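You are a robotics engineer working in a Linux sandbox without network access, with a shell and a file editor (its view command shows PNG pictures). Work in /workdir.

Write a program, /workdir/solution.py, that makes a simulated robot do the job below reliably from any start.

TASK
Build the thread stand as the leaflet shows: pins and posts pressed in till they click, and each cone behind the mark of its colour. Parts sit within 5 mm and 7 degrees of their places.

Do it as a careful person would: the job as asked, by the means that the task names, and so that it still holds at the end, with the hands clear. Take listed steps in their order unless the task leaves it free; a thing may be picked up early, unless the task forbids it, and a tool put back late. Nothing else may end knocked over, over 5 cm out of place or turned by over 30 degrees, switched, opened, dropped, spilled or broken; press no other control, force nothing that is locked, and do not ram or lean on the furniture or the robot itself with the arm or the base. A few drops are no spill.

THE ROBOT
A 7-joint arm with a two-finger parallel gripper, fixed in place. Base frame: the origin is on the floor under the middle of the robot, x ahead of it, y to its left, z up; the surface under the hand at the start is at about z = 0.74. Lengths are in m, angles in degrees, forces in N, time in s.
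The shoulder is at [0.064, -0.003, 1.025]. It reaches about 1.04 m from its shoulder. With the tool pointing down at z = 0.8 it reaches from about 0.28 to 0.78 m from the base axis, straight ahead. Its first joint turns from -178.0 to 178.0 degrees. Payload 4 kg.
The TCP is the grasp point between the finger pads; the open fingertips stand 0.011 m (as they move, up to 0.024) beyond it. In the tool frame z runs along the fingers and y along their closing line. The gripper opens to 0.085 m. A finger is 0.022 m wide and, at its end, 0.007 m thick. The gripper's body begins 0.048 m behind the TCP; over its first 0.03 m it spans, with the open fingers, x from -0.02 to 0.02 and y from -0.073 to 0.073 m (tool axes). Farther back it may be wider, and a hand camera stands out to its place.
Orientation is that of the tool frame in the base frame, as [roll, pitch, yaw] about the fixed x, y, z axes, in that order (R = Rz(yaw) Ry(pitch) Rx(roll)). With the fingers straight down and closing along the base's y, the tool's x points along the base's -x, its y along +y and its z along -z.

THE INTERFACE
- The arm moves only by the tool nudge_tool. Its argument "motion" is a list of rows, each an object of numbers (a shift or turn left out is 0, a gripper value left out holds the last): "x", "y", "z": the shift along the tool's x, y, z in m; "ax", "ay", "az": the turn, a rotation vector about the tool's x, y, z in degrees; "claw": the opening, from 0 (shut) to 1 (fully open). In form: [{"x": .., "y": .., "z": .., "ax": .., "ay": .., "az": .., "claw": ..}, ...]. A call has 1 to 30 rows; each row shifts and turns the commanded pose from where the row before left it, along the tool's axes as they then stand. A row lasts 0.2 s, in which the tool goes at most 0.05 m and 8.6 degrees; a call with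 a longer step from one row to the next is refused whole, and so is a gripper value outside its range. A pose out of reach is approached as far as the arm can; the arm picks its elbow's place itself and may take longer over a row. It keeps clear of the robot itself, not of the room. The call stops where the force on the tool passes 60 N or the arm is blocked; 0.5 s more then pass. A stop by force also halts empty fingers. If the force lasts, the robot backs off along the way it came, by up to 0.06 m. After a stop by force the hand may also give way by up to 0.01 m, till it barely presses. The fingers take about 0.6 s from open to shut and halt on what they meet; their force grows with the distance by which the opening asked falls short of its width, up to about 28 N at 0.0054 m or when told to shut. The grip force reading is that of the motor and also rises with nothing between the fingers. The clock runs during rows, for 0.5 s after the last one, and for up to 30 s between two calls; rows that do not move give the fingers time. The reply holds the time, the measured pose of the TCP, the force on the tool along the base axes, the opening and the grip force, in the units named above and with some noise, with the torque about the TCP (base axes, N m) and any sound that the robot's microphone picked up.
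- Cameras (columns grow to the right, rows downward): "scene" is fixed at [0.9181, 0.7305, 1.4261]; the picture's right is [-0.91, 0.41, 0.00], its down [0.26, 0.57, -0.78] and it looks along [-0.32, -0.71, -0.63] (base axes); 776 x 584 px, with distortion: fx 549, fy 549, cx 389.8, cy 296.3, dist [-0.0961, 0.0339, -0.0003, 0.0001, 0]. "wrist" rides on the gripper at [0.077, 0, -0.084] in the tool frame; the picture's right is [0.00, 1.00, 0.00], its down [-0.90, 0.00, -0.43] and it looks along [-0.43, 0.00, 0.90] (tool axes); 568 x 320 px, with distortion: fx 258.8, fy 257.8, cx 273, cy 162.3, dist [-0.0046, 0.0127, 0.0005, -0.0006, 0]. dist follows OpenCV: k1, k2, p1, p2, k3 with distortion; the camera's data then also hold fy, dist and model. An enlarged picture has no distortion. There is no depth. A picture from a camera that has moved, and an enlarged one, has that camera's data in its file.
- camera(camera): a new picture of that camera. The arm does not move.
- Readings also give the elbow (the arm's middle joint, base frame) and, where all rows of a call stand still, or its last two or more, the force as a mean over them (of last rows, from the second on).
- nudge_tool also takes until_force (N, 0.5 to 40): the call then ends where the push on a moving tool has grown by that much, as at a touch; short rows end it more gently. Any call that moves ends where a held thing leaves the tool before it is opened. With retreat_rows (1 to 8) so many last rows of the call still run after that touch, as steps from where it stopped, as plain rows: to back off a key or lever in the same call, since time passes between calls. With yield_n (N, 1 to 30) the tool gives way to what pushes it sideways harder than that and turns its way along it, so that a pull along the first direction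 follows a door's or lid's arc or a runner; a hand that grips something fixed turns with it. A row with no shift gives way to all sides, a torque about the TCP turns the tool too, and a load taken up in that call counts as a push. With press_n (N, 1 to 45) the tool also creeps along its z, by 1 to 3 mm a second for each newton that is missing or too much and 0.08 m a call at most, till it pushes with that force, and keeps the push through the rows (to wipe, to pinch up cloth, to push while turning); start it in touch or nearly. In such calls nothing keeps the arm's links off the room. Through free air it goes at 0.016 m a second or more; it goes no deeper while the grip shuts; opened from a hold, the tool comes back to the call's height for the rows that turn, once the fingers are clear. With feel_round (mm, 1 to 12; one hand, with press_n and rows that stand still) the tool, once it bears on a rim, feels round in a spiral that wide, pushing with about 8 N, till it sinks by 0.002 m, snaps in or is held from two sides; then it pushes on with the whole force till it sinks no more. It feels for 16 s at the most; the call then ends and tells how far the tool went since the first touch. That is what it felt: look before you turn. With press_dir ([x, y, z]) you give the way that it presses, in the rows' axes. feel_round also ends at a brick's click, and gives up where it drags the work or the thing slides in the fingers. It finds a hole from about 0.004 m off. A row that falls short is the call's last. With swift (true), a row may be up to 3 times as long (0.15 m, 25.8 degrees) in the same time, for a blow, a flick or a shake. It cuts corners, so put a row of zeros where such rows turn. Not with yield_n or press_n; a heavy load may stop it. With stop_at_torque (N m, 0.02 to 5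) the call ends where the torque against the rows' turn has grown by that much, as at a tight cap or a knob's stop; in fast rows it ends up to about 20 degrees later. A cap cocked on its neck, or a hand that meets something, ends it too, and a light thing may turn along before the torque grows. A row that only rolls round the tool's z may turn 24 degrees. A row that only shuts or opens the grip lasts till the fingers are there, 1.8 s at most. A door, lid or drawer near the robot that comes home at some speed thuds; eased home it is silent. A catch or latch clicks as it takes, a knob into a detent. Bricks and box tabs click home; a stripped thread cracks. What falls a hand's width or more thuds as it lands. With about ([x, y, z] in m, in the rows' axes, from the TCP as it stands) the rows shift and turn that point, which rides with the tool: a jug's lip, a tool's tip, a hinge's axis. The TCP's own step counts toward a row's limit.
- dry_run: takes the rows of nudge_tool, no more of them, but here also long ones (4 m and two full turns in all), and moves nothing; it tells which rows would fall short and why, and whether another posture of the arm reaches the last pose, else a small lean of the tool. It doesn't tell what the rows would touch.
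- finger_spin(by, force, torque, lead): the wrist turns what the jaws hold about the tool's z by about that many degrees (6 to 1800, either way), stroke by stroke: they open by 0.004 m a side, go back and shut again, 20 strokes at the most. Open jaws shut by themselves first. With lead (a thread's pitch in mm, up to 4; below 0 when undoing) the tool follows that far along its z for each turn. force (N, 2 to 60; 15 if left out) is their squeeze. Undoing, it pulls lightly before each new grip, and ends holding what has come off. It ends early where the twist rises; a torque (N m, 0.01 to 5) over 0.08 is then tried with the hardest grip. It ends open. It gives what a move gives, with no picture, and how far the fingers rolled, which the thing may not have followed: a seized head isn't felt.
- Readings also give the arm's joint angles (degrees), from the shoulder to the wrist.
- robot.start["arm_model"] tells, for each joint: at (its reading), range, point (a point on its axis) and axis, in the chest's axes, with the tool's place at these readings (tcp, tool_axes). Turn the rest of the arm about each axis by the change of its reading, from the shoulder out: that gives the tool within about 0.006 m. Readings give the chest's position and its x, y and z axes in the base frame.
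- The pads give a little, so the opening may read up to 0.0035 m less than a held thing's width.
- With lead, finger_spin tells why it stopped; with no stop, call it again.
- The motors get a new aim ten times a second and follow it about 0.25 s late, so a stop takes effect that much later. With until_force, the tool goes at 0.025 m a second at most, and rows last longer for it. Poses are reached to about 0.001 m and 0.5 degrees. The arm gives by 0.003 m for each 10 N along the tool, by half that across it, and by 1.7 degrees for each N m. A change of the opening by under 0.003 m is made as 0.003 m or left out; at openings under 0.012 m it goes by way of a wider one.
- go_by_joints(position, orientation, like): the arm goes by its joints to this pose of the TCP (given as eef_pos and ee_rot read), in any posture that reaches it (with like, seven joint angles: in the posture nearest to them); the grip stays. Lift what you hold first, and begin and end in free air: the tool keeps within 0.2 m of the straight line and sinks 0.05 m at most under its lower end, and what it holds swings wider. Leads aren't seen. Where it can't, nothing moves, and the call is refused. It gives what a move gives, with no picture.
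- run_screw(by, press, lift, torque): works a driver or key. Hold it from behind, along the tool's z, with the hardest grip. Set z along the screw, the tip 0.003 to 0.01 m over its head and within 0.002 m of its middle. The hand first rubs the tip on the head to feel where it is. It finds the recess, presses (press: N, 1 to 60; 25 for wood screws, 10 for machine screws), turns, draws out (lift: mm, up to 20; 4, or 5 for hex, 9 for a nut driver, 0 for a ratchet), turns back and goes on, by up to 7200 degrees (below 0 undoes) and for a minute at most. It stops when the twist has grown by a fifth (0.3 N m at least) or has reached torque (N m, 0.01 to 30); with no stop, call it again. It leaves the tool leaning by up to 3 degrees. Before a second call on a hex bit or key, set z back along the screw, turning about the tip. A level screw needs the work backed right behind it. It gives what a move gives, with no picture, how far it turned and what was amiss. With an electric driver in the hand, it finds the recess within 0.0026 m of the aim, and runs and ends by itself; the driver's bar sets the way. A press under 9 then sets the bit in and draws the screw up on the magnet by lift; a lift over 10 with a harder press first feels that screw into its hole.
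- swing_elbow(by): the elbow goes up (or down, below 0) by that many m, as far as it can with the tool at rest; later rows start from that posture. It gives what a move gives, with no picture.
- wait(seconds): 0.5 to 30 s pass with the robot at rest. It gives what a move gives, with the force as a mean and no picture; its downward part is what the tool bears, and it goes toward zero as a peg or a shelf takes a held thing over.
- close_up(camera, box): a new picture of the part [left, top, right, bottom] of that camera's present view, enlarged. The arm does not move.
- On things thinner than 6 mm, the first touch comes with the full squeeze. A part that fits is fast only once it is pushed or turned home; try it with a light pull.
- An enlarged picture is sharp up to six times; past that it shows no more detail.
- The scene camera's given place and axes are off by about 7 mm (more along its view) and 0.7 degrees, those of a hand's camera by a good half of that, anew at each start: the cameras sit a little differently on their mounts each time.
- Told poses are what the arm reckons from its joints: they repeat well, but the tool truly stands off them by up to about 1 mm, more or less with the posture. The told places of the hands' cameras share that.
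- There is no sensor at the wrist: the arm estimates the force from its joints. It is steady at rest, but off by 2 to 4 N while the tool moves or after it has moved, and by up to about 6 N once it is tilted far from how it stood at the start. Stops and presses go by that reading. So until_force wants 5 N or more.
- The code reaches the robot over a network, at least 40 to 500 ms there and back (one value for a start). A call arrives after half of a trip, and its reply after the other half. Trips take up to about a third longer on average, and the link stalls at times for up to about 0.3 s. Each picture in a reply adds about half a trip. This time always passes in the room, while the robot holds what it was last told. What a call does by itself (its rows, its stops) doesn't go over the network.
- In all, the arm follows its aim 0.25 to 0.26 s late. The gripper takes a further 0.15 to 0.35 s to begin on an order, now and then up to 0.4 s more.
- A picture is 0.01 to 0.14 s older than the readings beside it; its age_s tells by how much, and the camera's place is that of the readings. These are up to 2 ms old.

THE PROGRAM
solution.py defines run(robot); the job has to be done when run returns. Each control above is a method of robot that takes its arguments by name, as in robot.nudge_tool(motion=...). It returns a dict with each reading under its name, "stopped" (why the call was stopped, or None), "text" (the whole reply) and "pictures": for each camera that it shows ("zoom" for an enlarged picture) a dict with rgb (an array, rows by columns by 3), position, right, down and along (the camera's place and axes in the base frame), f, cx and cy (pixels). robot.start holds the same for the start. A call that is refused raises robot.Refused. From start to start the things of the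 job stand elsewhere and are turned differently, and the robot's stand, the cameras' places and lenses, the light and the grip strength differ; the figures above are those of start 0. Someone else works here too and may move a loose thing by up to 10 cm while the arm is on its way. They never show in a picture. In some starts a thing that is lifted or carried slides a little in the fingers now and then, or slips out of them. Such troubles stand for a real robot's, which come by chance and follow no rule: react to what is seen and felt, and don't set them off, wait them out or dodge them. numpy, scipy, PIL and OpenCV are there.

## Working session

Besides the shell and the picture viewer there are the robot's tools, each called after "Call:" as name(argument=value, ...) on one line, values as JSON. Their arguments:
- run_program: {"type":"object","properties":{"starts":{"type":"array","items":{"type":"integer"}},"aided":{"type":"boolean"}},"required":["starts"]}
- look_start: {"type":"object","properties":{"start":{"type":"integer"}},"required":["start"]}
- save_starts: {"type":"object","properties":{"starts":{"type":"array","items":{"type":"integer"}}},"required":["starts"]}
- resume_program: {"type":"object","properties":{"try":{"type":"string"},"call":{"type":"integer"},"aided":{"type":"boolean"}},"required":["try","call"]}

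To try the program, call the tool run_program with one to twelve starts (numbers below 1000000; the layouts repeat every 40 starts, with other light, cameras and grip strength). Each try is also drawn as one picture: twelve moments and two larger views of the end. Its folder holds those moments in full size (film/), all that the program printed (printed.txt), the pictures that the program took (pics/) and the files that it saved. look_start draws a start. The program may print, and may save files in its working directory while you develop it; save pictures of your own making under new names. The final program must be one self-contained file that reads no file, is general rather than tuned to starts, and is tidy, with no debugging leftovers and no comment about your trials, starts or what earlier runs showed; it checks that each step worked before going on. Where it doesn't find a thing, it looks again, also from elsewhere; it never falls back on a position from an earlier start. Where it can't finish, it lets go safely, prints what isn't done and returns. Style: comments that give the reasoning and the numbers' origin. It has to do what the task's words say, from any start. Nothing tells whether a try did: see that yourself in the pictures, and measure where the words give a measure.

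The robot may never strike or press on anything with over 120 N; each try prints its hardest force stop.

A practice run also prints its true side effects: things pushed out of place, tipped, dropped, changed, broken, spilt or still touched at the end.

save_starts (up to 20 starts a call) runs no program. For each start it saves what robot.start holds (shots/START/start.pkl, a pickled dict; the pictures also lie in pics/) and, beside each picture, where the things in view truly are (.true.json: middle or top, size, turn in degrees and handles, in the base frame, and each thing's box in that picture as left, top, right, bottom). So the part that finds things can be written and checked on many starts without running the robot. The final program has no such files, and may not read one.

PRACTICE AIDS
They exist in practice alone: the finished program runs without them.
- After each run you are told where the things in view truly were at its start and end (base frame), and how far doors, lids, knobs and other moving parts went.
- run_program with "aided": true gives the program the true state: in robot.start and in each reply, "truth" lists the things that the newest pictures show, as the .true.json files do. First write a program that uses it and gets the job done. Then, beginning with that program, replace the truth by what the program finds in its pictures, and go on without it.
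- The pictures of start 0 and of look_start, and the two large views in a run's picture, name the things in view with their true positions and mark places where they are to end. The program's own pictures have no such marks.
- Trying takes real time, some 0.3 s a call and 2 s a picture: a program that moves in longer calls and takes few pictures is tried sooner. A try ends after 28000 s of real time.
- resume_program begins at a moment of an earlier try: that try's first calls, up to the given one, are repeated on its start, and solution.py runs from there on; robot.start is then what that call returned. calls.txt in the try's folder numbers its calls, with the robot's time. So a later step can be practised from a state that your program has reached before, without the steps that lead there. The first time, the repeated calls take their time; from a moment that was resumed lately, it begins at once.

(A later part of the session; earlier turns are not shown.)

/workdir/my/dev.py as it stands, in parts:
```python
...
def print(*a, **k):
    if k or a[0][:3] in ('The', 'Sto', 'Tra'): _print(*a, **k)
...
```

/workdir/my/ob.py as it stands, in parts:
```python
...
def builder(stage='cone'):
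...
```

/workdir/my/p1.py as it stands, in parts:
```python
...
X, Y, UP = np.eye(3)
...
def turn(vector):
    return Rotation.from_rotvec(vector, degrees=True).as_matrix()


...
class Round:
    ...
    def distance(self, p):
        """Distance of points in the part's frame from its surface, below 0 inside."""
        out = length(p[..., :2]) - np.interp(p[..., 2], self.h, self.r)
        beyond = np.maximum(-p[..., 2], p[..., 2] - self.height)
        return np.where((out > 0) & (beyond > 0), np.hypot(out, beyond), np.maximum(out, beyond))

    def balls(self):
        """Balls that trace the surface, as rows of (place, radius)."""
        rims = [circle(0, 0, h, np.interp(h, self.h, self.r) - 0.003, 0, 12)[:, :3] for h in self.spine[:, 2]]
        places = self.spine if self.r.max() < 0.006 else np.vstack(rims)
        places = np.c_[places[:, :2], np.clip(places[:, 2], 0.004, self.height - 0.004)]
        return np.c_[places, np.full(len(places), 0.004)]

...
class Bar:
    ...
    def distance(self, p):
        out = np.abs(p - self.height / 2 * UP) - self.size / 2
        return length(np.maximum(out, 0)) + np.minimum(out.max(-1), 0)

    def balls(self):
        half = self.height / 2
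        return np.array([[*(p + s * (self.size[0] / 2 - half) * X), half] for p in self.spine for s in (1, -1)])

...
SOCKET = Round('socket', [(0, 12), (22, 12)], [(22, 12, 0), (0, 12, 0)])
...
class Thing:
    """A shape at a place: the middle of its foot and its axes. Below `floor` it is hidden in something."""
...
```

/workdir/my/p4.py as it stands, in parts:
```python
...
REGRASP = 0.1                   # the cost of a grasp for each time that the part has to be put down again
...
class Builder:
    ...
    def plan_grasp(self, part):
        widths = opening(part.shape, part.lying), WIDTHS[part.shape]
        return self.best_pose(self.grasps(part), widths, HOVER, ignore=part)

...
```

```bash
cd /workdir/my; cat p1.py
```

```text
"""Builds the thread stand: pins, saucers, holders, cones, posts and the guide, in the leaflet's order.

Everything is found with the wrist camera, whose mount is first calibrated on the holes of the base.
Parts are spotted by colour and then measured by fitting their outlines to enlarged pictures: before
each grasp, again in the hand together with their seat, and once more after they are let go.
Lengths are in m (tables of shapes in mm), angles in degrees, forces in N.
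"""
import itertools

import cv2
import numpy as np
from scipy.ndimage import maximum_filter
from scipy.optimize import least_squares
from scipy.spatial.transform import Rotation

MM = 0.001
X, Y, UP = np.eye(3)

TABLE = 0.740                   # from the task
BOARD = TABLE + 0.008           # top of the two boards that the parts come on
DECK = TABLE + 0.022            # top of the base
ROD_FOOT = DECK - 0.014         # the base's holes are 14 mm deep


# ---------------------------------------------------------------- geometry

def turn(vector):
    return Rotation.from_rotvec(vector, degrees=True).as_matrix()


def turn_vector(matrix):
    return Rotation.from_matrix(matrix).as_rotvec(degrees=True)


def length(v):
    return np.linalg.norm(v, axis=-1)


def unit(v):
    return v / np.maximum(length(v), 1e-12)[..., None]


def bearing(v):
    return np.degrees(np.arctan2(v[1], v[0]))


def wrapped(angle):
    return (angle + 180) % 360 - 180


def yaw_of(axes):
    """The yaw of tool axes, as `hand` takes it."""
    return wrapped(bearing(axes[:, 1]) + 90)


def hand(yaw, tilt):
    """Tool axes with the camera towards `yaw` and the wrist leaning back from it by `tilt`."""
    return turn(yaw * UP) @ turn(-tilt * Y) @ np.diag([1.0, -1.0, -1.0])


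# ---------------------------------------------------------------- the parts

HUE = 2                         # the sign of an edge at which the colour changes, as it doesn't at a shadow's


def circle(x, y, z, r, sign, count=32):
    """Edge points as rows of (place, tangent, sign). Sign: 1 bright inside, -1 dark inside, 0 either, or HUE."""
    a = np.arange(count) * 2 * np.pi / count
    c, s, one = np.cos(a), np.sin(a), np.ones(count)
    return np.c_[x + r * c, y + r * s, z * one, -s, c, 0 * one, sign * one]


def line(start, end, sign, count):
    """Edge points along a line whose inside is to its left."""
    start, end = np.array(start), np.array(end)
    places = np.linspace(start, end, 2 * count + 1)[1::2]
    return np.c_[places, np.tile([*unit(end - start), sign], (count, 1))]


class Round:
    """A turned part: its profile as (height, radius), the rings that show as (height, radius, sign),
    the radii of those that show only on its underside, and the sign of its flanks."""

    def __init__(self, name, profile, rings, underside=(), flanks=0):
        self.name, self.flanks = name, flanks
        self.h, self.r = np.array(profile, float).T * MM
        self.height = self.h[-1]
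        self.rings = np.vstack([circle(0, 0, h * MM, r * MM, sign) for h, r, sign in rings])
        self.underside = [circle(0, 0, 0, r * MM, 0) for r in underside]
        heights = np.linspace(0, self.height, int(self.height / 0.008) + 2)
        self.spine = np.c_[0 * heights, 0 * heights, heights]

    def distance(self, p):
        """Distance of points in the part's frame from its surface, below 0 inside."""
        out = length(p[..., :2]) - np.interp(p[..., 2], self.h, self.r)
        beyond = np.maximum(-p[..., 2], p[..., 2] - self.height)
        return np.where((out > 0) & (beyond > 0), np.hypot(out, beyond), np.maximum(out, beyond))

    def balls(self):
        """Balls that trace the surface, as rows of (place, radius)."""
        rims = [circle(0, 0, h, np.interp(h, self.h, self.r) - 0.003, 0, 12)[:, :3] for h in self.spine[:, 2]]
        places = self.spine if self.r.max() < 0.006 else np.vstack(rims)
        places = np.c_[places[:, :2], np.clip(places[:, 2], 0.004, self.height - 0.004)]
        return np.c_[places, np.full(len(places), 0.004)]

    def edges(self, eye):
        """The rings and the flanks' silhouettes that show from `eye`."""
        rows = np.vstack([self.rings] + (self.underside if eye[2] < 0 else []))
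        side_on = abs(unit(eye - self.height / 2 * UP)[2]) < 0.5
        if side_on:     # rings are then mere lines, and the holes in its ends don't show
            rim = length(rows[:, :2]) > 0.6 * np.interp(rows[:, 2], self.h, self.r)
            rows = rows[rim][::2 if self.r.max() > 0.006 else 4] * [1, 1, 1, 1, 1, 1, 0]
        rows = [rows]
        for h0, h1, r0, r1 in zip(self.h, self.h[1:], self.r, self.r[1:]):
            # A sight line grazes a conical flank at this angle from the eye's side.
            cosine = (r0 + (r1 - r0) * (eye[2] - h0) / (h1 - h0)) / max(length(eye[:2]), 1e-6)
            if h1 - h0 > 0.008 and abs(cosine) < 0.95:
                for side in (1, -1):
                    out = turn((bearing(eye) + side * np.degrees(np.arccos(cosine))) * UP) @ X
                    ends = [r0 * out + h0 * UP, r1 * out + h1 * UP][::side]
                    seen = length(np.cross(ends[1] - ends[0], unit(eye - ends[0])))
                    rows.append(line(*ends, self.flanks, min(int(seen / 0.0015), 48 if side_on else 24)))
        rows = np.vstack(rows)
        rays = rows[:, None, :3] + unit(eye - rows[:, :3])[:, None] * np.geomspace(0.001, 0.2, 20)[:, None]
        return rows[self.distance(rays).min(1) > -0.0001]


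class Bar:
    """A flat part that is long along its y: its size, the size of its top, and edge points on that top."""

    def __init__(self, name, size, top, sign, details):
        self.name, self.size, self.details = name, np.array(size) * MM, np.vstack(details)
        self.height = self.size[2]
        x, y = np.array(top) * MM / 2
        corners = np.array([[x, -y, 0], [x, y, 0], [-x, y, 0], [-x, -y, 0]]) + self.height * UP
        self.sides = np.vstack([line(a, b, sign, int(length(b - a) / 0.008))
                                for a, b in zip(corners, np.roll(corners, -1, 0))])
        self.spine = np.linspace([0, -y, self.height / 2], [0, y, self.height / 2], 30)

    def distance(self, p):
        out = np.abs(p - self.height / 2 * UP) - self.size / 2
        return length(np.maximum(out, 0)) + np.minimum(out.max(-1), 0)

    def balls(self):
        half = self.height / 2
        return np.array([[*(p + s * (self.size[0] / 2 - half) * X), half] for p in self.spine for s in (1, -1)])

    def edges(self, eye):
        """A side whose wall shows is left out: there the wall's foot is the stronger edge."""
        facing = (np.cross(self.sides[:, 3:6], UP) * unit(eye - self.sides[:, :3])).sum(1)
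        return np.vstack([self.sides[facing < 0.03], self.details])


class Easel:
    """The leaflet on its easel, as a wedge that rises towards the robot from its lower edge."""
    name, height, slope = 'leaflet', 0.27, np.radians(62)

    def distance(self, p):
        face = p[..., 0] * np.sin(self.slope) + p[..., 2] * np.cos(self.slope)
        crest = np.hypot(np.maximum(p[..., 0] + self.height / np.tan(self.slope), 0), p[..., 2] - self.height)
        return np.maximum(np.where(p[..., 2] > self.height, crest, face), np.abs(p[..., 1]) - 0.31)


# All measured in calibrated enlarged pictures. The base's marks are on its +x side; its holes are
# 4 mm off the middle, away from them.
PIN_HOLES = (0.078, 0.0, -0.078)
POST_HOLES = (0.135, -0.135)
HOLE_ROW = -0.004
HOLES = {**{y: 4.5 for y in PIN_HOLES}, **{y: 5.5 for y in POST_HOLES}}       # radii
BASE = Bar('base', (90, 304, 22), (86, 300), 1,
           [circle(HOLE_ROW, y, 0.022, r * MM, -1, 16) for y, r in HOLES.items()]
           + [line([0.030, y + 0.016, 0.022], [0.030, y - 0.016, 0.022], -1, 6) for y in PIN_HOLES])
GUIDE = Bar('guide', (22, 292, 10), (22, 292), 0,
            [circle(0, y, 0.010, r * MM, 0, 16) for y in PIN_HOLES for r in (6, 2.8)]
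            + [circle(0, y, 0.010, 3.6 * MM, 0, 16) for y in POST_HOLES])
PIN = Round('pin', [(0, 2.5), (3, 4), (122, 4), (125, 2.5)], [(125, 2.5, 0), (122, 4, 0), (3, 4, 0)])
POST = Round('post', [(0, 3.5), (3, 5), (215, 5), (215.01, 3), (230, 3), (233, 1.5)],
             [(215, 5, -1), (215, 3, 1), (230, 3, 0), (233, 1.5, 1), (3, 5, 0)])
SAUCER = Round('saucer', [(0, 27), (9, 27), (9.01, 25.5), (11, 25.5)], [(11, 25.5, 1), (11, 4.6, 0), (9, 27, 0)],
               underside=(27, 4.6))
HOLDER = Round('holder', [(0, 17.5), (14, 17.5), (40, 13.5)], [(40, 13.5, 1), (40, 4.6, 0), (0, 17.5, 0)],
               underside=(4.6,))
CONES = {colour: Round(colour + ' cone', [(0, 23), (8, 23), (8.01, 26), (97, 19.5), (100, 13.5), (110, 12.5)],
                       [(110, 12.5, 0), (110, 9.5, -1), (97, 19.5, 0), (8.01, 26, 0)], underside=(23,), flanks=HUE)
         for colour in ('red', 'yellow', 'blue')}
SOCKET = Round('socket', [(0, 12), (22, 12)], [(22, 12, 0), (0, 12, 0)])
RODS = (PIN, POST)
WIDTHS = {PIN: 0.008, POST: 0.010, SAUCER: 0.054, HOLDER: 0.035, GUIDE: 0.022,       # between the pads
          **{cone: 0.045 for cone in CONES.values()}}


class Thing:
    """A shape at a place: the middle of its foot and its axes. Below `floor` it is hidden in something."""

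    def __init__(self, shape, foot, axes=np.eye(3), floor=0.0):
        self.shape, self.foot, self.axes, self.floor = shape, np.array(foot, float), axes, floor

    def point(self, local):
        return self.foot + np.asarray(local) @ self.axes.T

    def local(self, points):
        return (points - self.foot) @ self.axes

    def distance(self, points):
        return self.shape.distance(self.local(points))

    def balls(self):
        balls = self.shape.balls()
        return np.c_[self.point(balls[:, :3]), balls[:, 3]]

    @property
    def top(self):
        return self.point(self.shape.height * UP)

    @property
    def middle(self):
        return self.point(self.shape.height / 2 * UP)

    @property
    def lowest(self):
        balls = self.balls()
        return (balls[:, 2] - balls[:, 3]).min()

    @property
    def lean(self):
        return np.degrees(np.arccos(np.clip(self.axes[2, 2], -1, 1)))

    @property
    def lying(self):
        return 45 < self.lean < 135

    @property
    def flipped(self):
        return Thing(self.shape, self.top, self.axes @ turn(180 * X))

    def edges(self, eye):
        rows = self.shape.edges(self.local(eye))
        rows = rows[self.point(rows[:, :3])[:, 2] > self.floor]
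        return self.point(rows[:, :3]), rows[:, 3:6] @ self.axes.T, rows[:, 6]

    def moved(self, twist):
        """Shifted by twist[:3] and turned about its foot by twist[3:] (radians)."""
        return Thing(self.shape, self.foot + twist[:3], turn(np.degrees(twist[3:])) @ self.axes, self.floor)

    def shift(self, direction, sigma):
        """A freedom for `fit`: a shift that is likely to be about `sigma` long."""
        return np.r_[direction * sigma, 0, 0, 0]

    def swing(self, axis, sigma, pivot=None):
        """A freedom for `fit`: a turn about `pivot` that is likely to be about `sigma` wide."""
        spin = axis * np.radians(sigma)
        return np.r_[np.cross(spin, 0 * UP if pivot is None else self.foot - pivot), spin]


def centred(shape, middle, axes):
    return Thing(shape, middle - shape.height / 2 * axes[:, 2], axes)


# ---------------------------------------------------------------- pictures

class Picture:
    """A picture with its camera; `mount` corrects the camera's told place and axes, `white` its colours."""

    def __init__(self, data, mount=np.zeros(6), white=np.ones(3)):
        self.rgb = (data['rgb'] / white).astype(np.float32)
        self.log = np.log(self.rgb + 12)            # contrasts in it are the same in light and in shade
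        self.focal = np.array([data['f'], data.get('fy', data['f'])])
        self.centre = np.array([data['cx'], data['cy']])
        self.dist = data.get('dist', np.zeros(5))
        u, _, v = np.linalg.svd(np.array([data['right'], data['down'], data['along']]).T)
        self.told = np.array(data['position']), u @ v
        self.remount(mount)
        self.blockers = np.zeros((0, 4))            # balls (place, radius) that hide what is behind them

    def remount(self, mount):
        place, axes = self.told
        self.eye, self.axes = place + axes @ mount[:3], axes @ turn(np.degrees(mount[3:]))

    def pixel(self, points):
        d = (points - self.eye) @ self.axes
        q = d[..., :2] / np.maximum(d[..., 2:], 0.001)
        if np.any(self.dist):
            k1, k2, p1, p2, k3 = self.dist
            x, y = q[..., 0], q[..., 1]
            r = x * x + y * y
            gain = 1 + r * (k1 + r * (k2 + r * k3))
            q = np.stack([x * gain + 2 * p1 * x * y + p2 * (r + 2 * x * x),
                          y * gain + p1 * (r + 2 * y * y) + 2 * p2 * x * y], -1)
        return q * self.focal + self.centre

    def shows(self, points, margin=3):
        uv = self.pixel(points)
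        return np.all((uv > margin) & (uv < np.array(self.rgb.shape[1::-1]) - 1 - margin), -1)

    def scale(self, points):
        """Pixels per metre at these points."""
        return self.focal[0] / np.maximum((points - self.eye) @ self.axes[:, 2], 0.001)

    def hide_behind(self, things):
        self.blockers = np.vstack([self.blockers] + [t.balls() + [0, 0, 0, 0.002] for t in things])
        return self

    def hidden(self, points):
        centres, radii = self.blockers[:, :3] - self.eye, self.blockers[:, 3]
        along = unit(points - self.eye) @ centres.T
        in_line = length(centres) ** 2 - along ** 2 < radii ** 2
        return (in_line & (along > radii) & (along < length(points - self.eye)[:, None] - radii)).any(1)

    def outline(self, thing):
        """The thing's edge points in this picture: places, pixels, outward normals and signs."""
        places, tangents, signs = thing.edges(self.eye)
        keep = self.shows(places) & ~self.hidden(places)
        places, uv = places[keep], self.pixel(places[keep])
        along = unit(self.pixel(places + 1e-5 * tangents[keep]) - uv)
        return places, uv, along[:, ::-1] * [-1, 1], signs[keep]


def sample(image, uv):
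    uv = uv.astype(np.float32)
    return cv2.remap(image, uv[..., 0], uv[..., 1], cv2.INTER_LINEAR, borderMode=cv2.BORDER_REPLICATE)


def contrast(image, uv, normals, signs, blur):
    """How strong an edge with these normals and signs is at these pixels."""
    image = cv2.GaussianBlur(image, (0, 0), blur)
    step = sample(image, uv - blur * normals) - sample(image, uv + blur * normals)
    light = step.mean(-1)
    return np.select([signs == 0, signs == HUE], [length(step) / np.sqrt(3), length(step - light[..., None])], signs * light)


# ---------------------------------------------------------------- fitting outlines

def displacement(thing, places, twists):
    """How far each of the twists (rows) moves each of the places, to first order."""
    return twists[:, None, :3] + np.cross(twists[:, None, 3:], places - thing.foot)


def sweep(thing, pictures, freedoms):
    """Tries a grid over three sigmas of the freedoms; gives the amounts at the four peaks of edge under the outline."""
    outlines = [(picture, *picture.outline(thing)) for picture in pictures]
    outlines = [o for o in outlines if len(o[1])]
    if not outlines:
        return []
    travel = 6 * np.max([length(p.pixel(places + displacement(thing, places, freedoms)) - uv).max(1)
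                         for p, places, uv, _, _ in outlines], 0)
    pitch = max(1.5, (np.prod(travel + 1) / 6000) ** (1 / len(freedoms)))       # pixels between tries
    counts = [int(t / pitch) // 2 * 2 + 3 for t in travel]
    grid = np.array(list(itertools.product(*[np.linspace(-3, 3, count) for count in counts])))
    total = np.zeros(len(grid))
    for picture, places, _, normals, signs in outlines:
        uv = picture.pixel(places + displacement(thing, places, grid @ freedoms))
        total += np.tanh(contrast(picture.log, uv, normals, signs, max(1.0, pitch / 2)) / 0.15).sum(1)
    total *= 1 - 0.005 * (grid ** 2).sum(1)
    peaks = np.flatnonzero(total == maximum_filter(total.reshape(counts), 3).ravel())
    return list(grid[peaks[np.argsort(-total[peaks])[:4]]])


def nearest_edges(picture, uv, normals, signs, reach):
    """For each outline point, how far along its normal the best edge is (pixels) and how sure it is."""
    offsets = np.arange(-2 * np.ceil(reach) - 2, 2 * np.ceil(reach) + 2.1) / 2
    tries = uv + offsets[:, None, None] * normals
    steepness = contrast(picture.rgb, tries, normals, signs, 1.0)       # the log would shift a blurred edge
    strength = contrast(picture.log, tries[1:-1], normals, signs, 1.0)
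    before, middle, after = steepness[:-2], steepness[1:-1], steepness[2:]
    peaks = (middle >= before) & (middle > after) & (strength > 0.03)   # 3 % is above the grain
    sure = np.tanh(strength / 0.15) * peaks
    best = np.argmax(sure * np.exp(-(offsets[1:-1, None] / reach) ** 2), 0), np.arange(len(uv))
    fine = 0.25 * (before - after)[best] / np.minimum((before - 2 * middle + after)[best], -1e-6)
    return offsets[1:-1][best[0]] + np.clip(fine, -0.25, 0.25), sure[best]


def refine(thing, pictures, freedoms, amounts):
    """Draws the outline onto the edges near it; gives the amounts and the share of the outline that found an edge."""
    for reach in (6, 4, 3, 2, 2, 2):
        trial = thing.moved(amounts @ freedoms)
        slopes, misses, sure, slack = [], [], [], []
        for picture in pictures:
            places, uv, normals, signs = picture.outline(trial)
            if len(uv):
                nudged = picture.pixel(places + 0.01 * displacement(trial, places, freedoms))
                slopes.append(((nudged - uv) * normals).sum(-1).T / 0.01)
                miss, certainty = nearest_edges(picture, uv, normals, signs, reach)
                misses.append(miss)
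                sure.append(certainty)
                slack.append(0.6 + 0.00012 * picture.scale(places))     # grain, and 0.12 mm for the shapes
        if not slopes:
            return amounts, 0.0
        slopes, misses, sure, slack = map(np.concatenate, (slopes, misses, sure, slack))
        step = np.zeros(len(freedoms))
        for width in (reach / 2, 1, 0.5, 0.5):
            # Points count for a third, since neighbours err alike; far ones are another thing's edges.
            weights = sure / slack ** 2 / 3 / (1 + ((misses - slopes @ step) / (width * slack)) ** 2)
            weighted = slopes.T * weights
            step = np.linalg.solve(weighted @ slopes + np.eye(len(step)), weighted @ misses - amounts)
        amounts = amounts + step
    return amounts, np.mean((sure > 0) & (np.abs(misses - slopes @ step) < slack))


def fit(thing, pictures, freedoms, swept=2):
    """Moves the thing by its freedoms till its outline lies on edges; the first `swept` are searched widely.

    Rings and shadows make false peaks, so several starts are refined. Gives the moved thing and its share.
    """
    freedoms = np.array(freedoms)
    starts = [np.zeros(swept)] + sweep(thing, pictures, freedoms[:swept])
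    results = [refine(thing, pictures, freedoms, np.r_[start, np.zeros(len(freedoms) - swept)]) for start in starts]
    amounts, share = max(results, key=lambda result: result[1] - 0.004 * result[0] @ result[0])
    return thing.moved(amounts @ freedoms), share
```

```bash
cd /workdir/my; cat p2.py
```

```text
# ---------------------------------------------------------------- spotting things by colour

CELL = 0.0015                   # of the plan views: about a pixel of a survey picture


def ramp(value, none, full):
    return np.clip((value - none) / (full - none), 0, 1)


def paint(picture, name):
    """How much each pixel looks like that paint, from 0 to 1.

    The ramps lie between the paints' log ratios of red and of blue to green (with the base taken as
    white), and their log brightness against the picture's median, which is the table's.
    """
    red, blue = picture.log[..., 0] - picture.log[..., 1], picture.log[..., 2] - picture.log[..., 1]
    light = picture.log.mean(2) - np.median(picture.log.mean(2))
    tests = {'white': [ramp(light, 0.15, 0.35), ramp(blue, -0.16, -0.08), ramp(np.abs(red), 0.2, 0.12)],
             'red': [ramp(red, 0.5, 0.7)],
             'yellow': [ramp(blue, -0.42, -0.58), ramp(red, 0.45, 0.35), ramp(light, -0.8, -0.5)],
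             'blue': [ramp(blue, 0.2, 0.35)],
             'green': [ramp(red, -0.1, -0.18), ramp(blue, -0.1, -0.18)],
             # The guide's gloss trades colour for brightness.
             'teal': [ramp(light / 2 - red, 0.16, 0.24), ramp(red, -0.02, -0.06), ramp(np.abs(blue), 0.18, 0.1)],
             'wood': [ramp(blue, -0.08, -0.14), ramp(blue, -0.7, -0.6), ramp(red, 0.0, 0.04), ramp(red, 0.55, 0.45)]}
    if name == 'copper':            # the sockets: only a little redder than the wood around them
        wood = cv2.erode(paint(picture, 'wood'), np.ones((3, 3)))
        around = cv2.GaussianBlur(red * wood, (0, 0), 12) / (cv2.GaussianBlur(wood, (0, 0), 12) + 1e-3)
        return wood * np.clip((red - around) / 0.15, -1, 1)
    if name == 'thin':              # bare rods and holes: unlike both sides 9 pixels (10 mm) off, which are alike
        log, scores = cv2.GaussianBlur(picture.log, (0, 0), 0.8), []
        for step in ((0, 9), (6, 6), (9, 0), (6, -6)):
            one, other = np.roll(log, step, (0, 1)), np.roll(log, np.negative(step), (0, 1))
            scores.append(np.minimum(length(log - one), length(log - other)) - length(one - other))
        return ramp(np.max(scores, 0), 0.02, 0.35).astype(np.float32)
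    return np.min(tests[name], 0).astype(np.float32)


def white_of(picture):
    """The colour of white in a picture of the base: that of its palest pixels."""
    pixels = picture.rgb.reshape(-1, 3)
    white = np.median(pixels[pixels.min(1) >= np.percentile(pixels.min(1), 95)], 0)
    return white / white.mean()


def grid(half):
    steps = np.arange(-round(half / CELL), round(half / CELL) + 1) * CELL
    return np.stack(np.meshgrid(steps, steps, [0.0], indexing='ij'), -1)[:, :, 0]


def band(inner, outer, towards=None):
    """A ring between two radii (mm), or its quarter towards a bearing."""
    places = grid(outer * MM) / MM
    ring = (length(places) >= inner) & (length(places) <= outer)
    return ring if towards is None else ring & (unit(places) @ turn(towards * UP) @ X > 0.7)


def strip(width, span, axes, rim=0):
    """A rectangle along the axes' y, or, with `rim`, a frame that wide and 4 mm outside it."""
    beyond = (np.abs(grid((span / 2 + width / 2 + rim + 4) * MM) @ axes)[..., :2] / MM - [width / 2, span / 2]).max(-1)
    return (beyond > 4) & (beyond <= 4 + rim) if rim else beyond <= 0


def spots(picture, image, z, patterns, least):
    """Places at height z where the image is higher in a pattern's first mask than in all its others.

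    Gives (place, index of the pattern), the clearest first.
    """
    middle = picture.eye + picture.axes[:, 2] * (z - picture.eye[2]) / picture.axes[2, 2]
    places = middle + grid(0.39)
    plan = sample(image, picture.pixel(places)) * picture.shows(places, 0).astype(np.float32)
    scores = []
    for masks in patterns:
        means = [cv2.filter2D(plan, -1, (m / m.sum()).astype(np.float32), borderType=cv2.BORDER_CONSTANT)
                 for m in masks]
        scores.append(means[0] - np.max(means[1:], 0))
    which, score = np.argmax(scores, 0), np.max(scores, 0) * picture.shows(places, 8)
    found = []
    while score.max() > least and len(found) < 8:
        best = np.unravel_index(score.argmax(), score.shape)
        found.append((places[best], which[best]))
        score[length(places - places[best]) < max(0.025, 0.4 * CELL * len(patterns[0][0]))] = 0
    return found


def on_level(thing, sigma):
    """The freedoms of a thing that stands on a level top."""
    turning = [thing.swing(UP, 1.5, thing.middle)] if isinstance(thing.shape, Bar) or thing.lying else []
    return [thing.shift(X, sigma), thing.shift(Y, sigma)] + turning


# For each round part: its paint, the height (mm) that is looked at, the band of radii that shows the
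# paint there, the bands that don't, and the least difference between them.
LOOKS = {**{cone: (colour, 99, [(15, 18.5), (0, 9)], 0.48) for colour, cone in CONES.items()},
         SAUCER: ('green', 11, [(7, 23), (30, 35)], 0.55),
         HOLDER: ('white', 40, [(6, 11), (0, 2.5), (22, 27)], 0.62),
         SOCKET: ('copper', 14, [(0, 12)] + [(17, 24, a) for a in range(0, 360, 45)], 0.15)}


def covered(picture, things):
    """The pixels that these things fill, with a margin of 4 pixels."""
    mask = np.zeros(picture.rgb.shape[:2], np.uint8)
    for thing in things:
        uv = picture.pixel(thing.balls()[:, :3])
        hull = cv2.convexHull(np.clip(uv, -5000, 5000).astype(np.int32))
        cv2.fillConvexPoly(mask, hull, 1)
        cv2.polylines(mask, [hull], True, 1, 8)
    return mask > 0


def find_standing(picture, shape, others):
    """The round things of this shape that stand in the picture, apart from the known `others`."""
    colour, height, bands, least = LOOKS[shape]
    image = paint(picture, colour) * ~covered(picture, others)
    found = spots(picture, image, BOARD + height * MM, [[band(*b) for b in bands]], least)
    return [Thing(shape, place - height * MM * UP) for place, _ in found]


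# How each part shows from above when it has fallen: a paint, the width and length (mm) of the patch that
# has it, and the angles between its axis and the vertical that go with that look.
FALLEN = {PIN: [('thin', 6, 120, [90])],
          POST: [('thin', 7, 220, [90])],
          SAUCER: [('green', 36, 36, [0]), ('thin', 6, 6, [180])],
          HOLDER: [('white', 26, 32, [90, 0, 180]), ('thin', 6, 6, [0, 180])],
          GUIDE: [('teal', 18, 280, [0])],
          **{cone: [(colour, 40, 84, [90, 0])] for colour, cone in CONES.items()}}


def changes(picture, before):
    """How much each pixel has changed since an earlier picture from the same place, from 0 to 1."""
    now, then = (cv2.GaussianBlur(p.log, (0, 0), 0.8) for p in (picture, before))
    now = now - np.median(now - then, (0, 1))
    near = np.ones((5, 5))          # the arm comes back to about two pixels
    excess = np.maximum(now - cv2.dilate(then, near), cv2.erode(then, near) - now).max(2)
    return cv2.dilate(ramp(excess, 0.04, 0.12), np.ones((5, 5)))


def find_fallen(picture, before, shape, others):
    """New patches that may be a fallen part of this shape; for each, the ways in which it may lie there."""
    new = changes(picture, before) * ~covered(picture, others)
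    for colour, width, span, leans in FALLEN[shape]:
        headings = [turn(a * UP) for a in range(-90, 90, 1 + 300 // span)]     # 3 mm apart at the ends
        patterns = [[strip(width, span, axes), strip(width, span, axes, rim=5)] for axes in headings]
        ways = range(0, 360, 45 if shape is HOLDER else 180)
        z = BOARD + min(WIDTHS[shape], shape.height) / 2 - 0.004
        for place, which in spots(picture, paint(picture, colour) * new, z, patterns, 0.25)[:3]:
            yield [centred(shape, place, headings[which] @ turn(way * UP) @ turn(lean * X))
                   for lean in leans for way in (ways if lean == 90 else [0])]


def in_sight(part, pictures):
    """Less than 1 for a part that is mostly hidden, since a few edges fit almost anywhere."""
    return min(np.mean([np.mean(~picture.hidden(part.edges(picture.eye)[0])) for picture in pictures]) / 0.6, 1)


def measure_fallen(guess, pictures):
    """The pose near a rough guess that fits the pictures, and its share.

    The first picture, from above, gives the place and the heading; the others then give height and slope.
    """
    sight = unit(guess.middle - pictures[0].eye)
    across = unit(np.cross(sight, guess.axes[:, 2 if guess.lying else 1]))
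    along = np.cross(sight, across)
    half = length(guess.balls()[:, :3] - guess.middle).max()
    spin = np.degrees(0.004 / half)
    part, _ = fit(guess, pictures[:1], [guess.shift(across, 0.0045), guess.swing(sight, spin, guess.middle),
                                        guess.shift(along, 0.004)], swept=2 if half > 0.1 else 3)
    along = part.axes[:, 2] if part.lying else along
    part, _ = fit(part, pictures[:1], [part.shift(along, 0.1 * half), part.shift(across, 0.001)], swept=1)
    for wide in (1, 0, 0.3):        # heights and slopes are searched, then the place, then the first again
        slopes = [part.swing(axis, max(8 * wide, 1), part.middle) for axis in (across, along)]
        shifts = [part.shift(across, 0.0015), part.shift(along, 0.002)]
        part, share = fit(part, pictures, [part.shift(sight, max(0.012 * wide, 0.003)),
                                           *(slopes + shifts if wide else shifts + slopes),
                                           part.swing(sight, spin, part.middle)], swept=3)
    sunk = len(pictures) > 1 and part.lowest < TABLE - 0.005        # then it is some other thing's shadow
    return part, 0 if sunk else share * in_sight(part, pictures)


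def beside(rod, picture):
    """The pixels along both sides of a lying rod, 12 mm from its axis."""
    across = unit(np.cross(rod.axes[:, 2], UP))
    return picture.pixel(rod.point(rod.shape.spine) + np.outer((0.012, -0.012), across)[:, None])


def laid_down(rod, picture, things):
    """The rod as it comes to rest on what is under it: the table, a board, or the things."""
    spine, along = rod.point(rod.shape.spine), unit(rod.axes[:, 2] * [1, 1, 0])
    ground = np.where(sample(paint(picture, 'wood'), beside(rod, picture)).mean(0) > 0.4, BOARD, TABLE)
    for z in np.arange(BOARD, DECK + 0.001, 0.001):
        ground[np.min([t.distance(spine * [1, 1, 0] + (z - 0.0001) * UP) for t in things], 0) < 0] = z
    # Of the slopes at which it clears all that, it takes the one that has its middle lowest.
    slopes = np.linspace(-0.4, 0.4, 161)
    heights = (ground + WIDTHS[rod.shape] / 2 - np.outer(slopes, (spine - rod.middle) @ along)).max(1)
    best = np.argmin(heights + 0.001 * np.abs(slopes))
    axis, across = unit(along + slopes[best] * UP), np.cross(UP, along)
    return centred(rod.shape, np.r_[rod.middle[:2], heights[best]], np.c_[across, np.cross(axis, across), axis])


def measure_lying_rod(rod, picture, things):
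    """As `measure_fallen`, from above alone: from the side, a rod's shadow is too easily taken for it."""
    span = rod.shape.height
    for wide in (1, 0.4):
        rod = laid_down(rod, picture, things)
        across, along = rod.axes[:, 0], rod.axes[:, 2]
        rod, _ = fit(rod, [picture], [rod.shift(across, 0.0045 * wide), rod.swing(UP, 0.5 * wide / span, rod.middle)])
        rod, share = fit(rod, [picture], [rod.shift(along, 0.15 * wide * span), rod.shift(across, 0.0005),
                                          rod.swing(UP, 0.2, rod.middle)], swept=1)
    step = np.subtract(*sample(picture.log, beside(rod, picture)))
    border = np.median(length(step - step.mean(1, keepdims=True))) > 0.2        # between two paints, so no rod
    return laid_down(rod, picture, things), 0 if border else share * in_sight(rod, [picture])


def turned_to_tip(post, picture):
    """The lying post, slid onto the black shank in the picture and with its top where a tip stands out of that."""
    places = np.stack(np.meshgrid(np.arange(-6, 7), 0, np.arange(-45, 278), indexing='ij'), -1)[:, 0] * MM
    light = sample(picture.log, picture.pixel(post.point(places))).mean(2)      # across it by along it, in mm
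    start = 15 + np.argmin(np.convolve(light[3:-3, 15:-15].mean(0), np.ones(215), 'valid'))
    before, after = light[:, start - 14:start - 3], light[:, start + 218:start + 229]
    if after.std(0).mean() > before.std(0).mean():
        return Thing(POST, post.point(places[6, start]), post.axes)
    return Thing(POST, post.point(places[6, start + 215]), post.flipped.axes)


def end_on(rod, eye):
    """Whether the rod is seen from within 25 degrees of its axis."""
    return abs(unit(rod.foot - eye) @ rod.axes[:, 2]) > 0.9


def measure_in_hand(part, picture, pads, across):
    """A held part as the picture shows it, and its share; `across` is the closing line of the pads at `pads`.

    It may have slid out of the fingers a little, or a knock may have turned it between them. Dark parts
    show poorly in the hand, so either must fit clearly better than that it has stayed.
    """
    ahead = np.cross(across, UP)

    def near(guess):
        return fit(guess, [picture], [guess.shift(way, 0.0007) for way in (UP, ahead, across)] + [
            guess.swing(across, 0.5, pads), guess.swing(ahead, 0.1, pads),
            guess.swing(UP, 0.5 if part.shape is GUIDE else 0.01)], swept=3)

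    best, low = near(part), part.moved(part.shift(UP, -0.01))
    if part.shape in RODS and not end_on(part, picture.eye):     # its flanks then look the same after either
        return best
    for guess, wide in ((low, [low.shift(UP, 0.006), low.shift(ahead, 0.002), low.shift(across, 0.0006)]),
                        (part, [part.shift(UP, 0.007), part.swing(across, 5, pads), part.shift(across, 0.0006)])):
        other = near(fit(guess, [picture], wide + [guess.shift(ahead, 0.001), guess.swing(across, 1, pads)], swept=3)[0])
        best = other if other[1] > best[1] + 0.07 else best
    return best


def find_bar(picture, shape, colour, z):
    """The base or the guide with its foot at height z, its +x side away from the robot; None if not seen."""
    width, span, _ = shape.size / MM
    headings = [turn(a * UP) for a in range(-90, 90, 3)]
    patterns = [[strip(width - 4, span, axes), strip(width, span, axes, rim=8)] for axes in headings]
    for place, which in spots(picture, paint(picture, colour), z + shape.height, patterns, 0.4)[:1]:
        thing = Thing(shape, place - shape.height * UP, headings[which])
        thing, share = fit(thing, [picture], on_level(thing, 0.004), swept=3)
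        if share > 0.4 and picture.shows(thing.point(shape.spine)).all():
            return thing
    return None


def find_leaflet(picture, base):
    """The leaflet's lower edge: the sharpest step from dark to pale on the way from the base to the robot."""
    xs = np.arange(base.foot[0] - 0.07, 0.3, -0.002)
    places = np.stack(np.meshgrid(xs, np.linspace(-0.05, 0.05, 21), [TABLE], indexing='ij'), -1)[:, :, 0]
    light = np.median(sample(picture.log, picture.pixel(places)).mean(2), 1)
    steps = [light[i:i + 8].mean() - light[max(i - 25, 0):i].max() for i in range(1, len(xs) - 8)]
    return Thing(Easel(), [xs[1 + np.argmax(steps)] + 0.004, 0, TABLE])


def read_marks(picture, base):
    """Which pin hole has which colour in front of it; empty if three marks aren't on the base's +x side."""
    places = base.point([[[0.036, y + along, BASE.height] for along in np.linspace(-0.01, 0.01, 9)] for y in PIN_HOLES])
    shares = {colour: sample(paint(picture, colour), picture.pixel(places)).mean(1) for colour in CONES}
    marks = {PIN_HOLES[share.argmax()]: colour for colour, share in shares.items() if share.max() > 0.4}
    return marks if len(marks) == len(CONES) else {}


def is_black(picture, place):
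    """Whether the place is a third as bright as most of the picture, or less."""
    return sample(picture.log, picture.pixel(place)[None, None]).mean() < np.median(picture.log) - 1


def find_hole(picture, base, y):
    """The middle of the mouth of one of the base's holes; None if it isn't seen."""
    radius = HOLES[y]
    mouth = Thing(Round('hole', [(0, radius), (0.01, radius)], [(0.01, radius, -1)]),
                  base.point([HOLE_ROW, y, BASE.height]))
    sight = mouth.foot - picture.eye
    # Blur and glare change the hole's apparent size, so it may slide along the line of sight in the fit.
    seen, share = fit(mouth, [picture], on_level(mouth, 0.001) + [mouth.shift(sight, 0.1)])
    ray = seen.foot - picture.eye
    return picture.eye + ray * sight[2] / ray[2] if share > 0.65 else None


def find_mount(pictures, base):
    """How the camera truly sits on the hand: so that all the pictures agree on where the base's holes are."""
    sightings = []
    for picture in pictures:
        seen, _ = fit(base, [picture], on_level(base, 0.004) + [base.shift(UP, 0.005)], swept=4)
        mouths = {y: find_hole(picture, seen, y) for y in HOLES}
        sightings += [(picture, y, picture.pixel(mouth)) for y, mouth in mouths.items() if mouth is not None]
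    if len(sightings) < 3 * len(pictures):
        return None

    def misses(unknowns):
        mount, (x, y, spin) = unknowns[:6], unknowns[6:]
        moved = base.moved(np.array([x, y, 0, 0, 0, spin]))
        for picture in pictures:
            picture.remount(mount)
        pixels = [p.pixel(moved.point([HOLE_ROW, y, BASE.height])) - uv for p, y, uv in sightings]
        # The task gives the mount to about 4 mm, more along the view, and 0.4 degrees; holes show to 0.2 pixels.
        return np.r_[np.ravel(pixels) / 0.2, mount[:3] / [0.004, 0.004, 0.007], mount[3:] / np.radians(0.4)]

    result = least_squares(misses, np.zeros(9), x_scale=MM, loss='soft_l1', f_scale=2)
    return result.x[:6] if np.median(np.abs(result.fun)) < 2 else None
```

```bash
cd /workdir/runs; grep -B3 -h "no longer where it was" */log.txt | grep -E "~moved|no longer" | cut -c1-150 | head -70; cat ../my/rp.py
```

```text
  312 c221    ~moved cone holder [0.707 0.274 0.768] tilt 0 tcp [0.7452 0.2457 0.8826]
  312 c222 !! fetch it is no longer where it was [0.7448 0.2446 0.8375] [8.3, 51.7, -16.1, 76.0, 12.5, 24.4, 4.6]
  566 c389 !! fetch it is no longer where it was [ 0.6475 -0.2919  0.835 ] [-27.1, 48.5, 2.7, 74.1, -8.9, 43.6, 21.6]
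  576 c395 !! fetch it is no longer where it was [ 0.6482 -0.292   0.8346] [-26.9, 48.4, 3.0, 74.4, -9.2, 43.1, 21.7]
  586 c401 !! fetch it is no longer where it was [ 0.6489 -0.2911  0.8348] [-26.7, 48.3, 3.1, 74.7, -9.5, 42.7, 22.1]
  598 c407 !! fetch it is no longer where it was [ 0.6484 -0.291   0.8352] [-26.6, 48.4, 3.4, 74.3, -9.7, 43.4, 22.1]
  608 c413 !! fetch it is no longer where it was [ 0.6475 -0.2905  0.8347] [-26.6, 48.2, 3.4, 74.8, -10.0, 42.9, 22.3]
  618 c419 !! fetch it is no longer where it was [ 0.6486 -0.291   0.8345] [-26.5, 48.5, 3.6, 74.2, -10.2, 43.5, 22.2]
  629 c425 !! fetch it is no longer where it was [ 0.6493 -0.2906  0.8352] [-26.3, 48.2, 3.7, 74.8, -10.1, 42.7, 22.6]
  331 c193    ~moved cone holder [0.685 0.249 0.768] tilt 0 tcp [ 0.5497 -0.2798  1.1394]
  332 c195 !! fetch it is no longer where it was [0.743  0.2444 0.8368] [24.4, 50.6, 14.2, 76.9, -37.0, 28.6, 40.7]
  332 c195 XX holder it is no longer where it was [0.743  0.2444 0.8368]
  435 c297 !! fetch it is no longer where it was [ 0.6899 -0.304   1.0104] [-2.3, 49.1, 58.3, 56.8, -46.5, 72.1, 18.6]
  435 c297 XX post it is no longer where it was [ 0.6899 -0.304   1.0104]
  228 c151    ~moved cone holder [0.569 0.27  0.768] tilt 0 tcp [ 0.5493 -0.2797  1.1395]
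  228 c151    ~moved spool pin [0.564 0.216 0.81 ] tilt 5 tcp [ 0.5493 -0.2797  1.1395]
  229 c153 !! fetch it is no longer where it was [0.5713 0.252  0.8376] [19.5, 35.7, -7.5, 111.0, 25.3, 4.0, -19.1]
  229 c153 XX holder it is no longer where it was [0.5713 0.252  0.8376]
  242 c162 !! fetch it is no longer where it was [0.6599 0.2522 0.8376] [14.3, 43.0, -9.6, 94.3, 5.4, 13.5, 5.6]
  242 c162 XX holder it is no longer where it was [0.6599 0.2522 0.8376]
  282 c186 !! fetch it is no longer where it was [0.6617 0.3328 0.899 ] [24.2, 42.9, -7.8, 76.9, 7.9, 35.8, -4.2]
  282 c186 XX red cone it is no longer where it was [0.6617 0.3328 0.899 ]
  294 c194 !! fetch it is no longer where it was [0.5713 0.3331 0.9001] [34.0, 33.7, 0.1, 94.3, 4.2, 27.4, -7.3]
  294 c194 XX yellow cone it is no longer where it was [0.5713 0.3331 0.9001]
 1069 c623 !! take it is no longer where it was [ 0.6892 -0.3037  1.0105] [139.8, -44.3, 149.1, 55.7, 26.7, 65.5, -16.4]
  363 c243 !! take it is no longer where it was [0.7463 0.2438 0.8382] [-3.8, 58.1, -42.1, 74.9, 52.3, 33.2, -22.1]
  396 c237 !! take it is no longer where it was [0.6541 0.2432 0.8383] [-5.4, 49.8, -42.1, 95.6, 68.5, 25.6, -45.8]
  474 c335 !! take it is no longer where it was [ 0.5897 -0.3048  1.011 ] [-53.0, 34.9, -41.0, 76.7, 30.1, 57.8, -21.1]
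  482 c346 !! take it is no longer where it was [ 0.5898 -0.3048  1.0099] [-53.4, 35.2, -41.7, 76.7, 30.4, 57.8, -21.0]
  491 c357 !! take it is no longer where it was [ 0.5898 -0.305   1.01  ] [-53.0, 35.0, -40.9, 76.7, 29.9, 57.6, -20.7]
  395 c307 !! take it is no longer where it was [0.6538 0.2453 0.8383] [0.5, 46.4, -31.9, 95.7, 56.2, 19.7, -37.7]
  370 c218 !! take it is no longer where it was [0.5662 0.2439 0.8372] [1.9, 39.6, -32.2, 112.0, 83.9, 16.3, -71.8]
  305 c203 !! take it is no longer where it was [0.571  0.2577 0.8386] [9.9, 37.9, -22.8, 110.1, 72.2, 11.9, -63.6]
   83 c51 !! take it is no longer where it was [0.5733 0.1972 0.9079] [0.1, 33.4, -35.7, 99.6, 42.3, 39.2, -43.2]
  224 c128 !! take it is no longer where it was [ 0.5121 -0.0034  0.8256] [-54.7, 76.3, -68.5, 82.0, 22.7, 71.5, 98.9]
  289 c158 !! take it is no longer where it was [ 0.5114 -0.0025  0.8254] [-41.8, 59.5, -34.3, 83.1, -10.1, 68.5, 125.6]
  338 c182 !! take it is no longer where it was [ 0.5152 -0.0156  0.8261] [-47.2, 63.6, -45.2, 81.4, 0.9, 69.0, 117.5]
  374 c198 !! take it is no longer where it was [ 0.5119 -0.0028  0.8261] [-50.9, 68.5, -56.3, 82.9, 11.0, 68.2, 108.0]
  672 c334 !! take it is no longer where it was [ 0.5117 -0.0027  0.826 ] [-44.8, 61.3, -41.8, 83.4, -2.4, 67.3, 119.5]
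  745 c370 !! take it is no longer where it was [ 0.5141 -0.0165  0.8265] [-49.6, 66.5, -51.4, 80.9, 6.8, 69.9, 112.8]
  784 c388 !! take it is no longer where it was [ 0.5111 -0.0019  0.8256] [-50.8, 68.6, -56.8, 83.0, 11.8, 68.3, 107.4]
  827 c410 !! take it is no longer where it was [ 0.5105 -0.0011  0.8263] [-53.4, 73.0, -64.8, 83.2, 19.6, 69.7, 100.7]
  132 c87 !! take it is no longer where it was [ 0.6865 -0.0119  0.9085] [-21.3, 44.8, -37.7, 77.2, 33.9, 52.8, -21.7]
  137 c93 !! take it is no longer where it was [ 0.6865 -0.0127  0.9083] [-21.6, 45.3, -38.2, 76.4, 33.8, 53.8, -21.3]
  143 c99 !! take it is no longer where it was [ 0.6857 -0.0124  0.9076] [-20.6, 44.8, -36.8, 76.9, 33.4, 53.2, -21.4]
  148 c105 !! take it is no longer where it was [ 0.6866 -0.0125  0.9085] [-21.4, 45.1, -38.1, 76.7, 34.2, 53.6, -22.0]
  154 c111 !! take it is no longer where it was [ 0.6859 -0.0111  0.9086] [-21.0, 44.9, -37.4, 76.8, 33.3, 53.3, -21.0]
  160 c117 !! take it is no longer where it was [ 0.686 -0.012  0.908] [-21.3, 44.9, -37.8, 77.1, 33.9, 53.0, -21.7]
  166 c123 !! take it is no longer where it was [ 0.6867 -0.0122  0.908 ] [-21.4, 45.4, -38.3, 76.5, 34.3, 53.9, -22.0]
  677 c430 !! take it is no longer where it was [ 0.6154 -0.2765  0.8263] [-20.4, 52.1, 10.6, 66.5, -6.9, 59.9, -46.9]
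  362 c228    ~moved cone holder [0.615 0.3   0.768] tilt 0 tcp [ 0.6736 -0.0877  0.9229]
  362 c229 !! take it is no longer where it was [0.5678 0.2442 0.8371] [11.6, 36.5, -17.6, 112.1, 69.5, 7.4, -60.6]
from final import *
import json,glob,pickle,os
from PIL import Image
from dd import draw,tile
np.set_printoptions(precision=4,suppress=True,linewidth=180)
SH={s.name:s for s in (PIN,POST,SAUCER,HOLDER,GUIDE,BASE,SOCKET,*CONES.values())}
def data(f):
    d=json.load(open(f[:-4]+'.json')); d['rgb']=np.array(Image.open(f).convert('RGB')); return d
def fitin(run,n):
    name,foot,axes,floor,fr,sw,pics,truth,who=pickle.load(open(f'/workdir/runs/{run}/f/{n}.pkl','rb'))
    p=Picture(*pics[0][:3]); p.blockers=pics[0][3]
    return Thing(SH.get(name,PIN),foot,axes,floor),p,fr,sw,truth
def exin(run,n):
    name,gs,pics,truth=pickle.load(open(glob.glob(f'/workdir/runs/{run}*/f/e{n}.pkl')[0],'rb')); P=[]
    for d in pics:
        p=Picture(*d[:3]); p.blockers=d[3]; P.append(p)
    return [Thing(SH[name],*g) for g in gs],P,truth
def hin(run,n):
    name,foot,axes,pads,ac,pic,truth=pickle.load(open(glob.glob(f'/workdir/runs/{run}*/f/h{n}.pkl')[0],'rb'))
    p=Picture(*pic[:3]); p.blockers=pic[3]; return Thing(SH[name],foot,axes),p,pads,ac
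```

```bash
cd /workdir/my; cp -r p1.py p2.py p3.py p4.py /tmp/; mkdir -p bak6; cp p?.py dev.py bak6/; cat > mc.py <<'E'
from ob import *
import sys
from multiprocessing import Pool
def one(a):
    stage,seed=a
    rng=np.random.default_rng(seed); b=builder(stage)
    parts=[t for t in b.loose if stage in t.shape.name]
    p=parts[rng.integers(len(parts))]
    for _ in range(100):
        r=rng.uniform(.03,.1); an=rng.uniform(0,360); q=Thing(p.shape,p.foot+turn(an*UP)@X*r)
        oth=[t for t in b.loose if t is not p]
        if min((t.distance(q.balls()[:,:3])-.003).min() for t in oth+[b.base,b.leaflet])>0.002: break
    b.loose=oth+[q]
    g=b.plan_grasp(q)
    if g: return stage,'ok' if g[2]<REGRASP else 'regrasp',q.foot[:2]
    # without its own kind
    b.loose=[t for t in oth if stage not in t.shape.name]+[q]
    g=b.plan_grasp(q)
    if g: return stage,'later' if g[2]<REGRASP else 'later-regrasp',q.foot[:2]
    near=sorted([t for t in b.loose if t is not q and t.shape is not SOCKET],key=lambda t:t.distance(q.middle))
    b.loose.remove(near[0]); g=b.plan_grasp(q)
    if g: return stage,'one '+near[0].shape.name.split()[-1],q.foot[:2]
    b.loose.remove(near[1]); g=b.plan_grasp(q)
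    return stage,'two' if g else 'never',q.foot[:2]
if __name__=='__main__':
    from collections import Counter
    with Pool(os.cpu_count()) as P: R=P.map(one,[(s,k) for s in ('saucer','holder','cone') for k in range(120)])
    for s in ('saucer','holder','cone'):
        print(s,Counter(r[1] for r in R if r[0]==s))
    for r in R:
        if r[1] not in('ok','later'): print(r[0],r[1],r[2].round(3))
E
sh mk.sh; nproc; time OMP_NUM_THREADS=1 python mc.py
```

```text
2
saucer Counter({'ok': 113, 'one post': 6, 'regrasp': 1})
holder Counter({'ok': 98, 'regrasp': 16, 'one cone': 5, 'later': 1})
cone Counter({'ok': 120})
saucer one post [ 0.732 -0.295]
saucer regrasp [ 0.594 -0.306]
saucer one post [ 0.652 -0.29 ]
saucer one post [ 0.63  -0.298]
saucer one post [ 0.735 -0.309]
saucer one post [ 0.637 -0.298]
saucer one post [ 0.645 -0.289]
holder regrasp [0.629 0.286]
holder regrasp [0.617 0.264]
holder regrasp [0.521 0.319]
holder regrasp [0.71  0.281]
holder regrasp [0.615 0.29 ]
holder one cone [0.802 0.301]
holder regrasp [0.612 0.266]
holder one cone [0.788 0.283]
holder regrasp [0.52  0.296]
holder one cone [0.615 0.298]
holder regrasp [0.514 0.287]
holder regrasp [0.588 0.285]
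holder regrasp [0.721 0.274]
holder one cone [0.703 0.294]
holder regrasp [0.64  0.282]
holder regrasp [0.508 0.311]
holder regrasp [0.603 0.275]
holder regrasp [0.612 0.277]
holder regrasp [0.636 0.216]
holder one cone [0.805 0.297]
holder regrasp [0.705 0.266]
real	0m15.744s
user	0m27.886s
sys	0m0.761s
```

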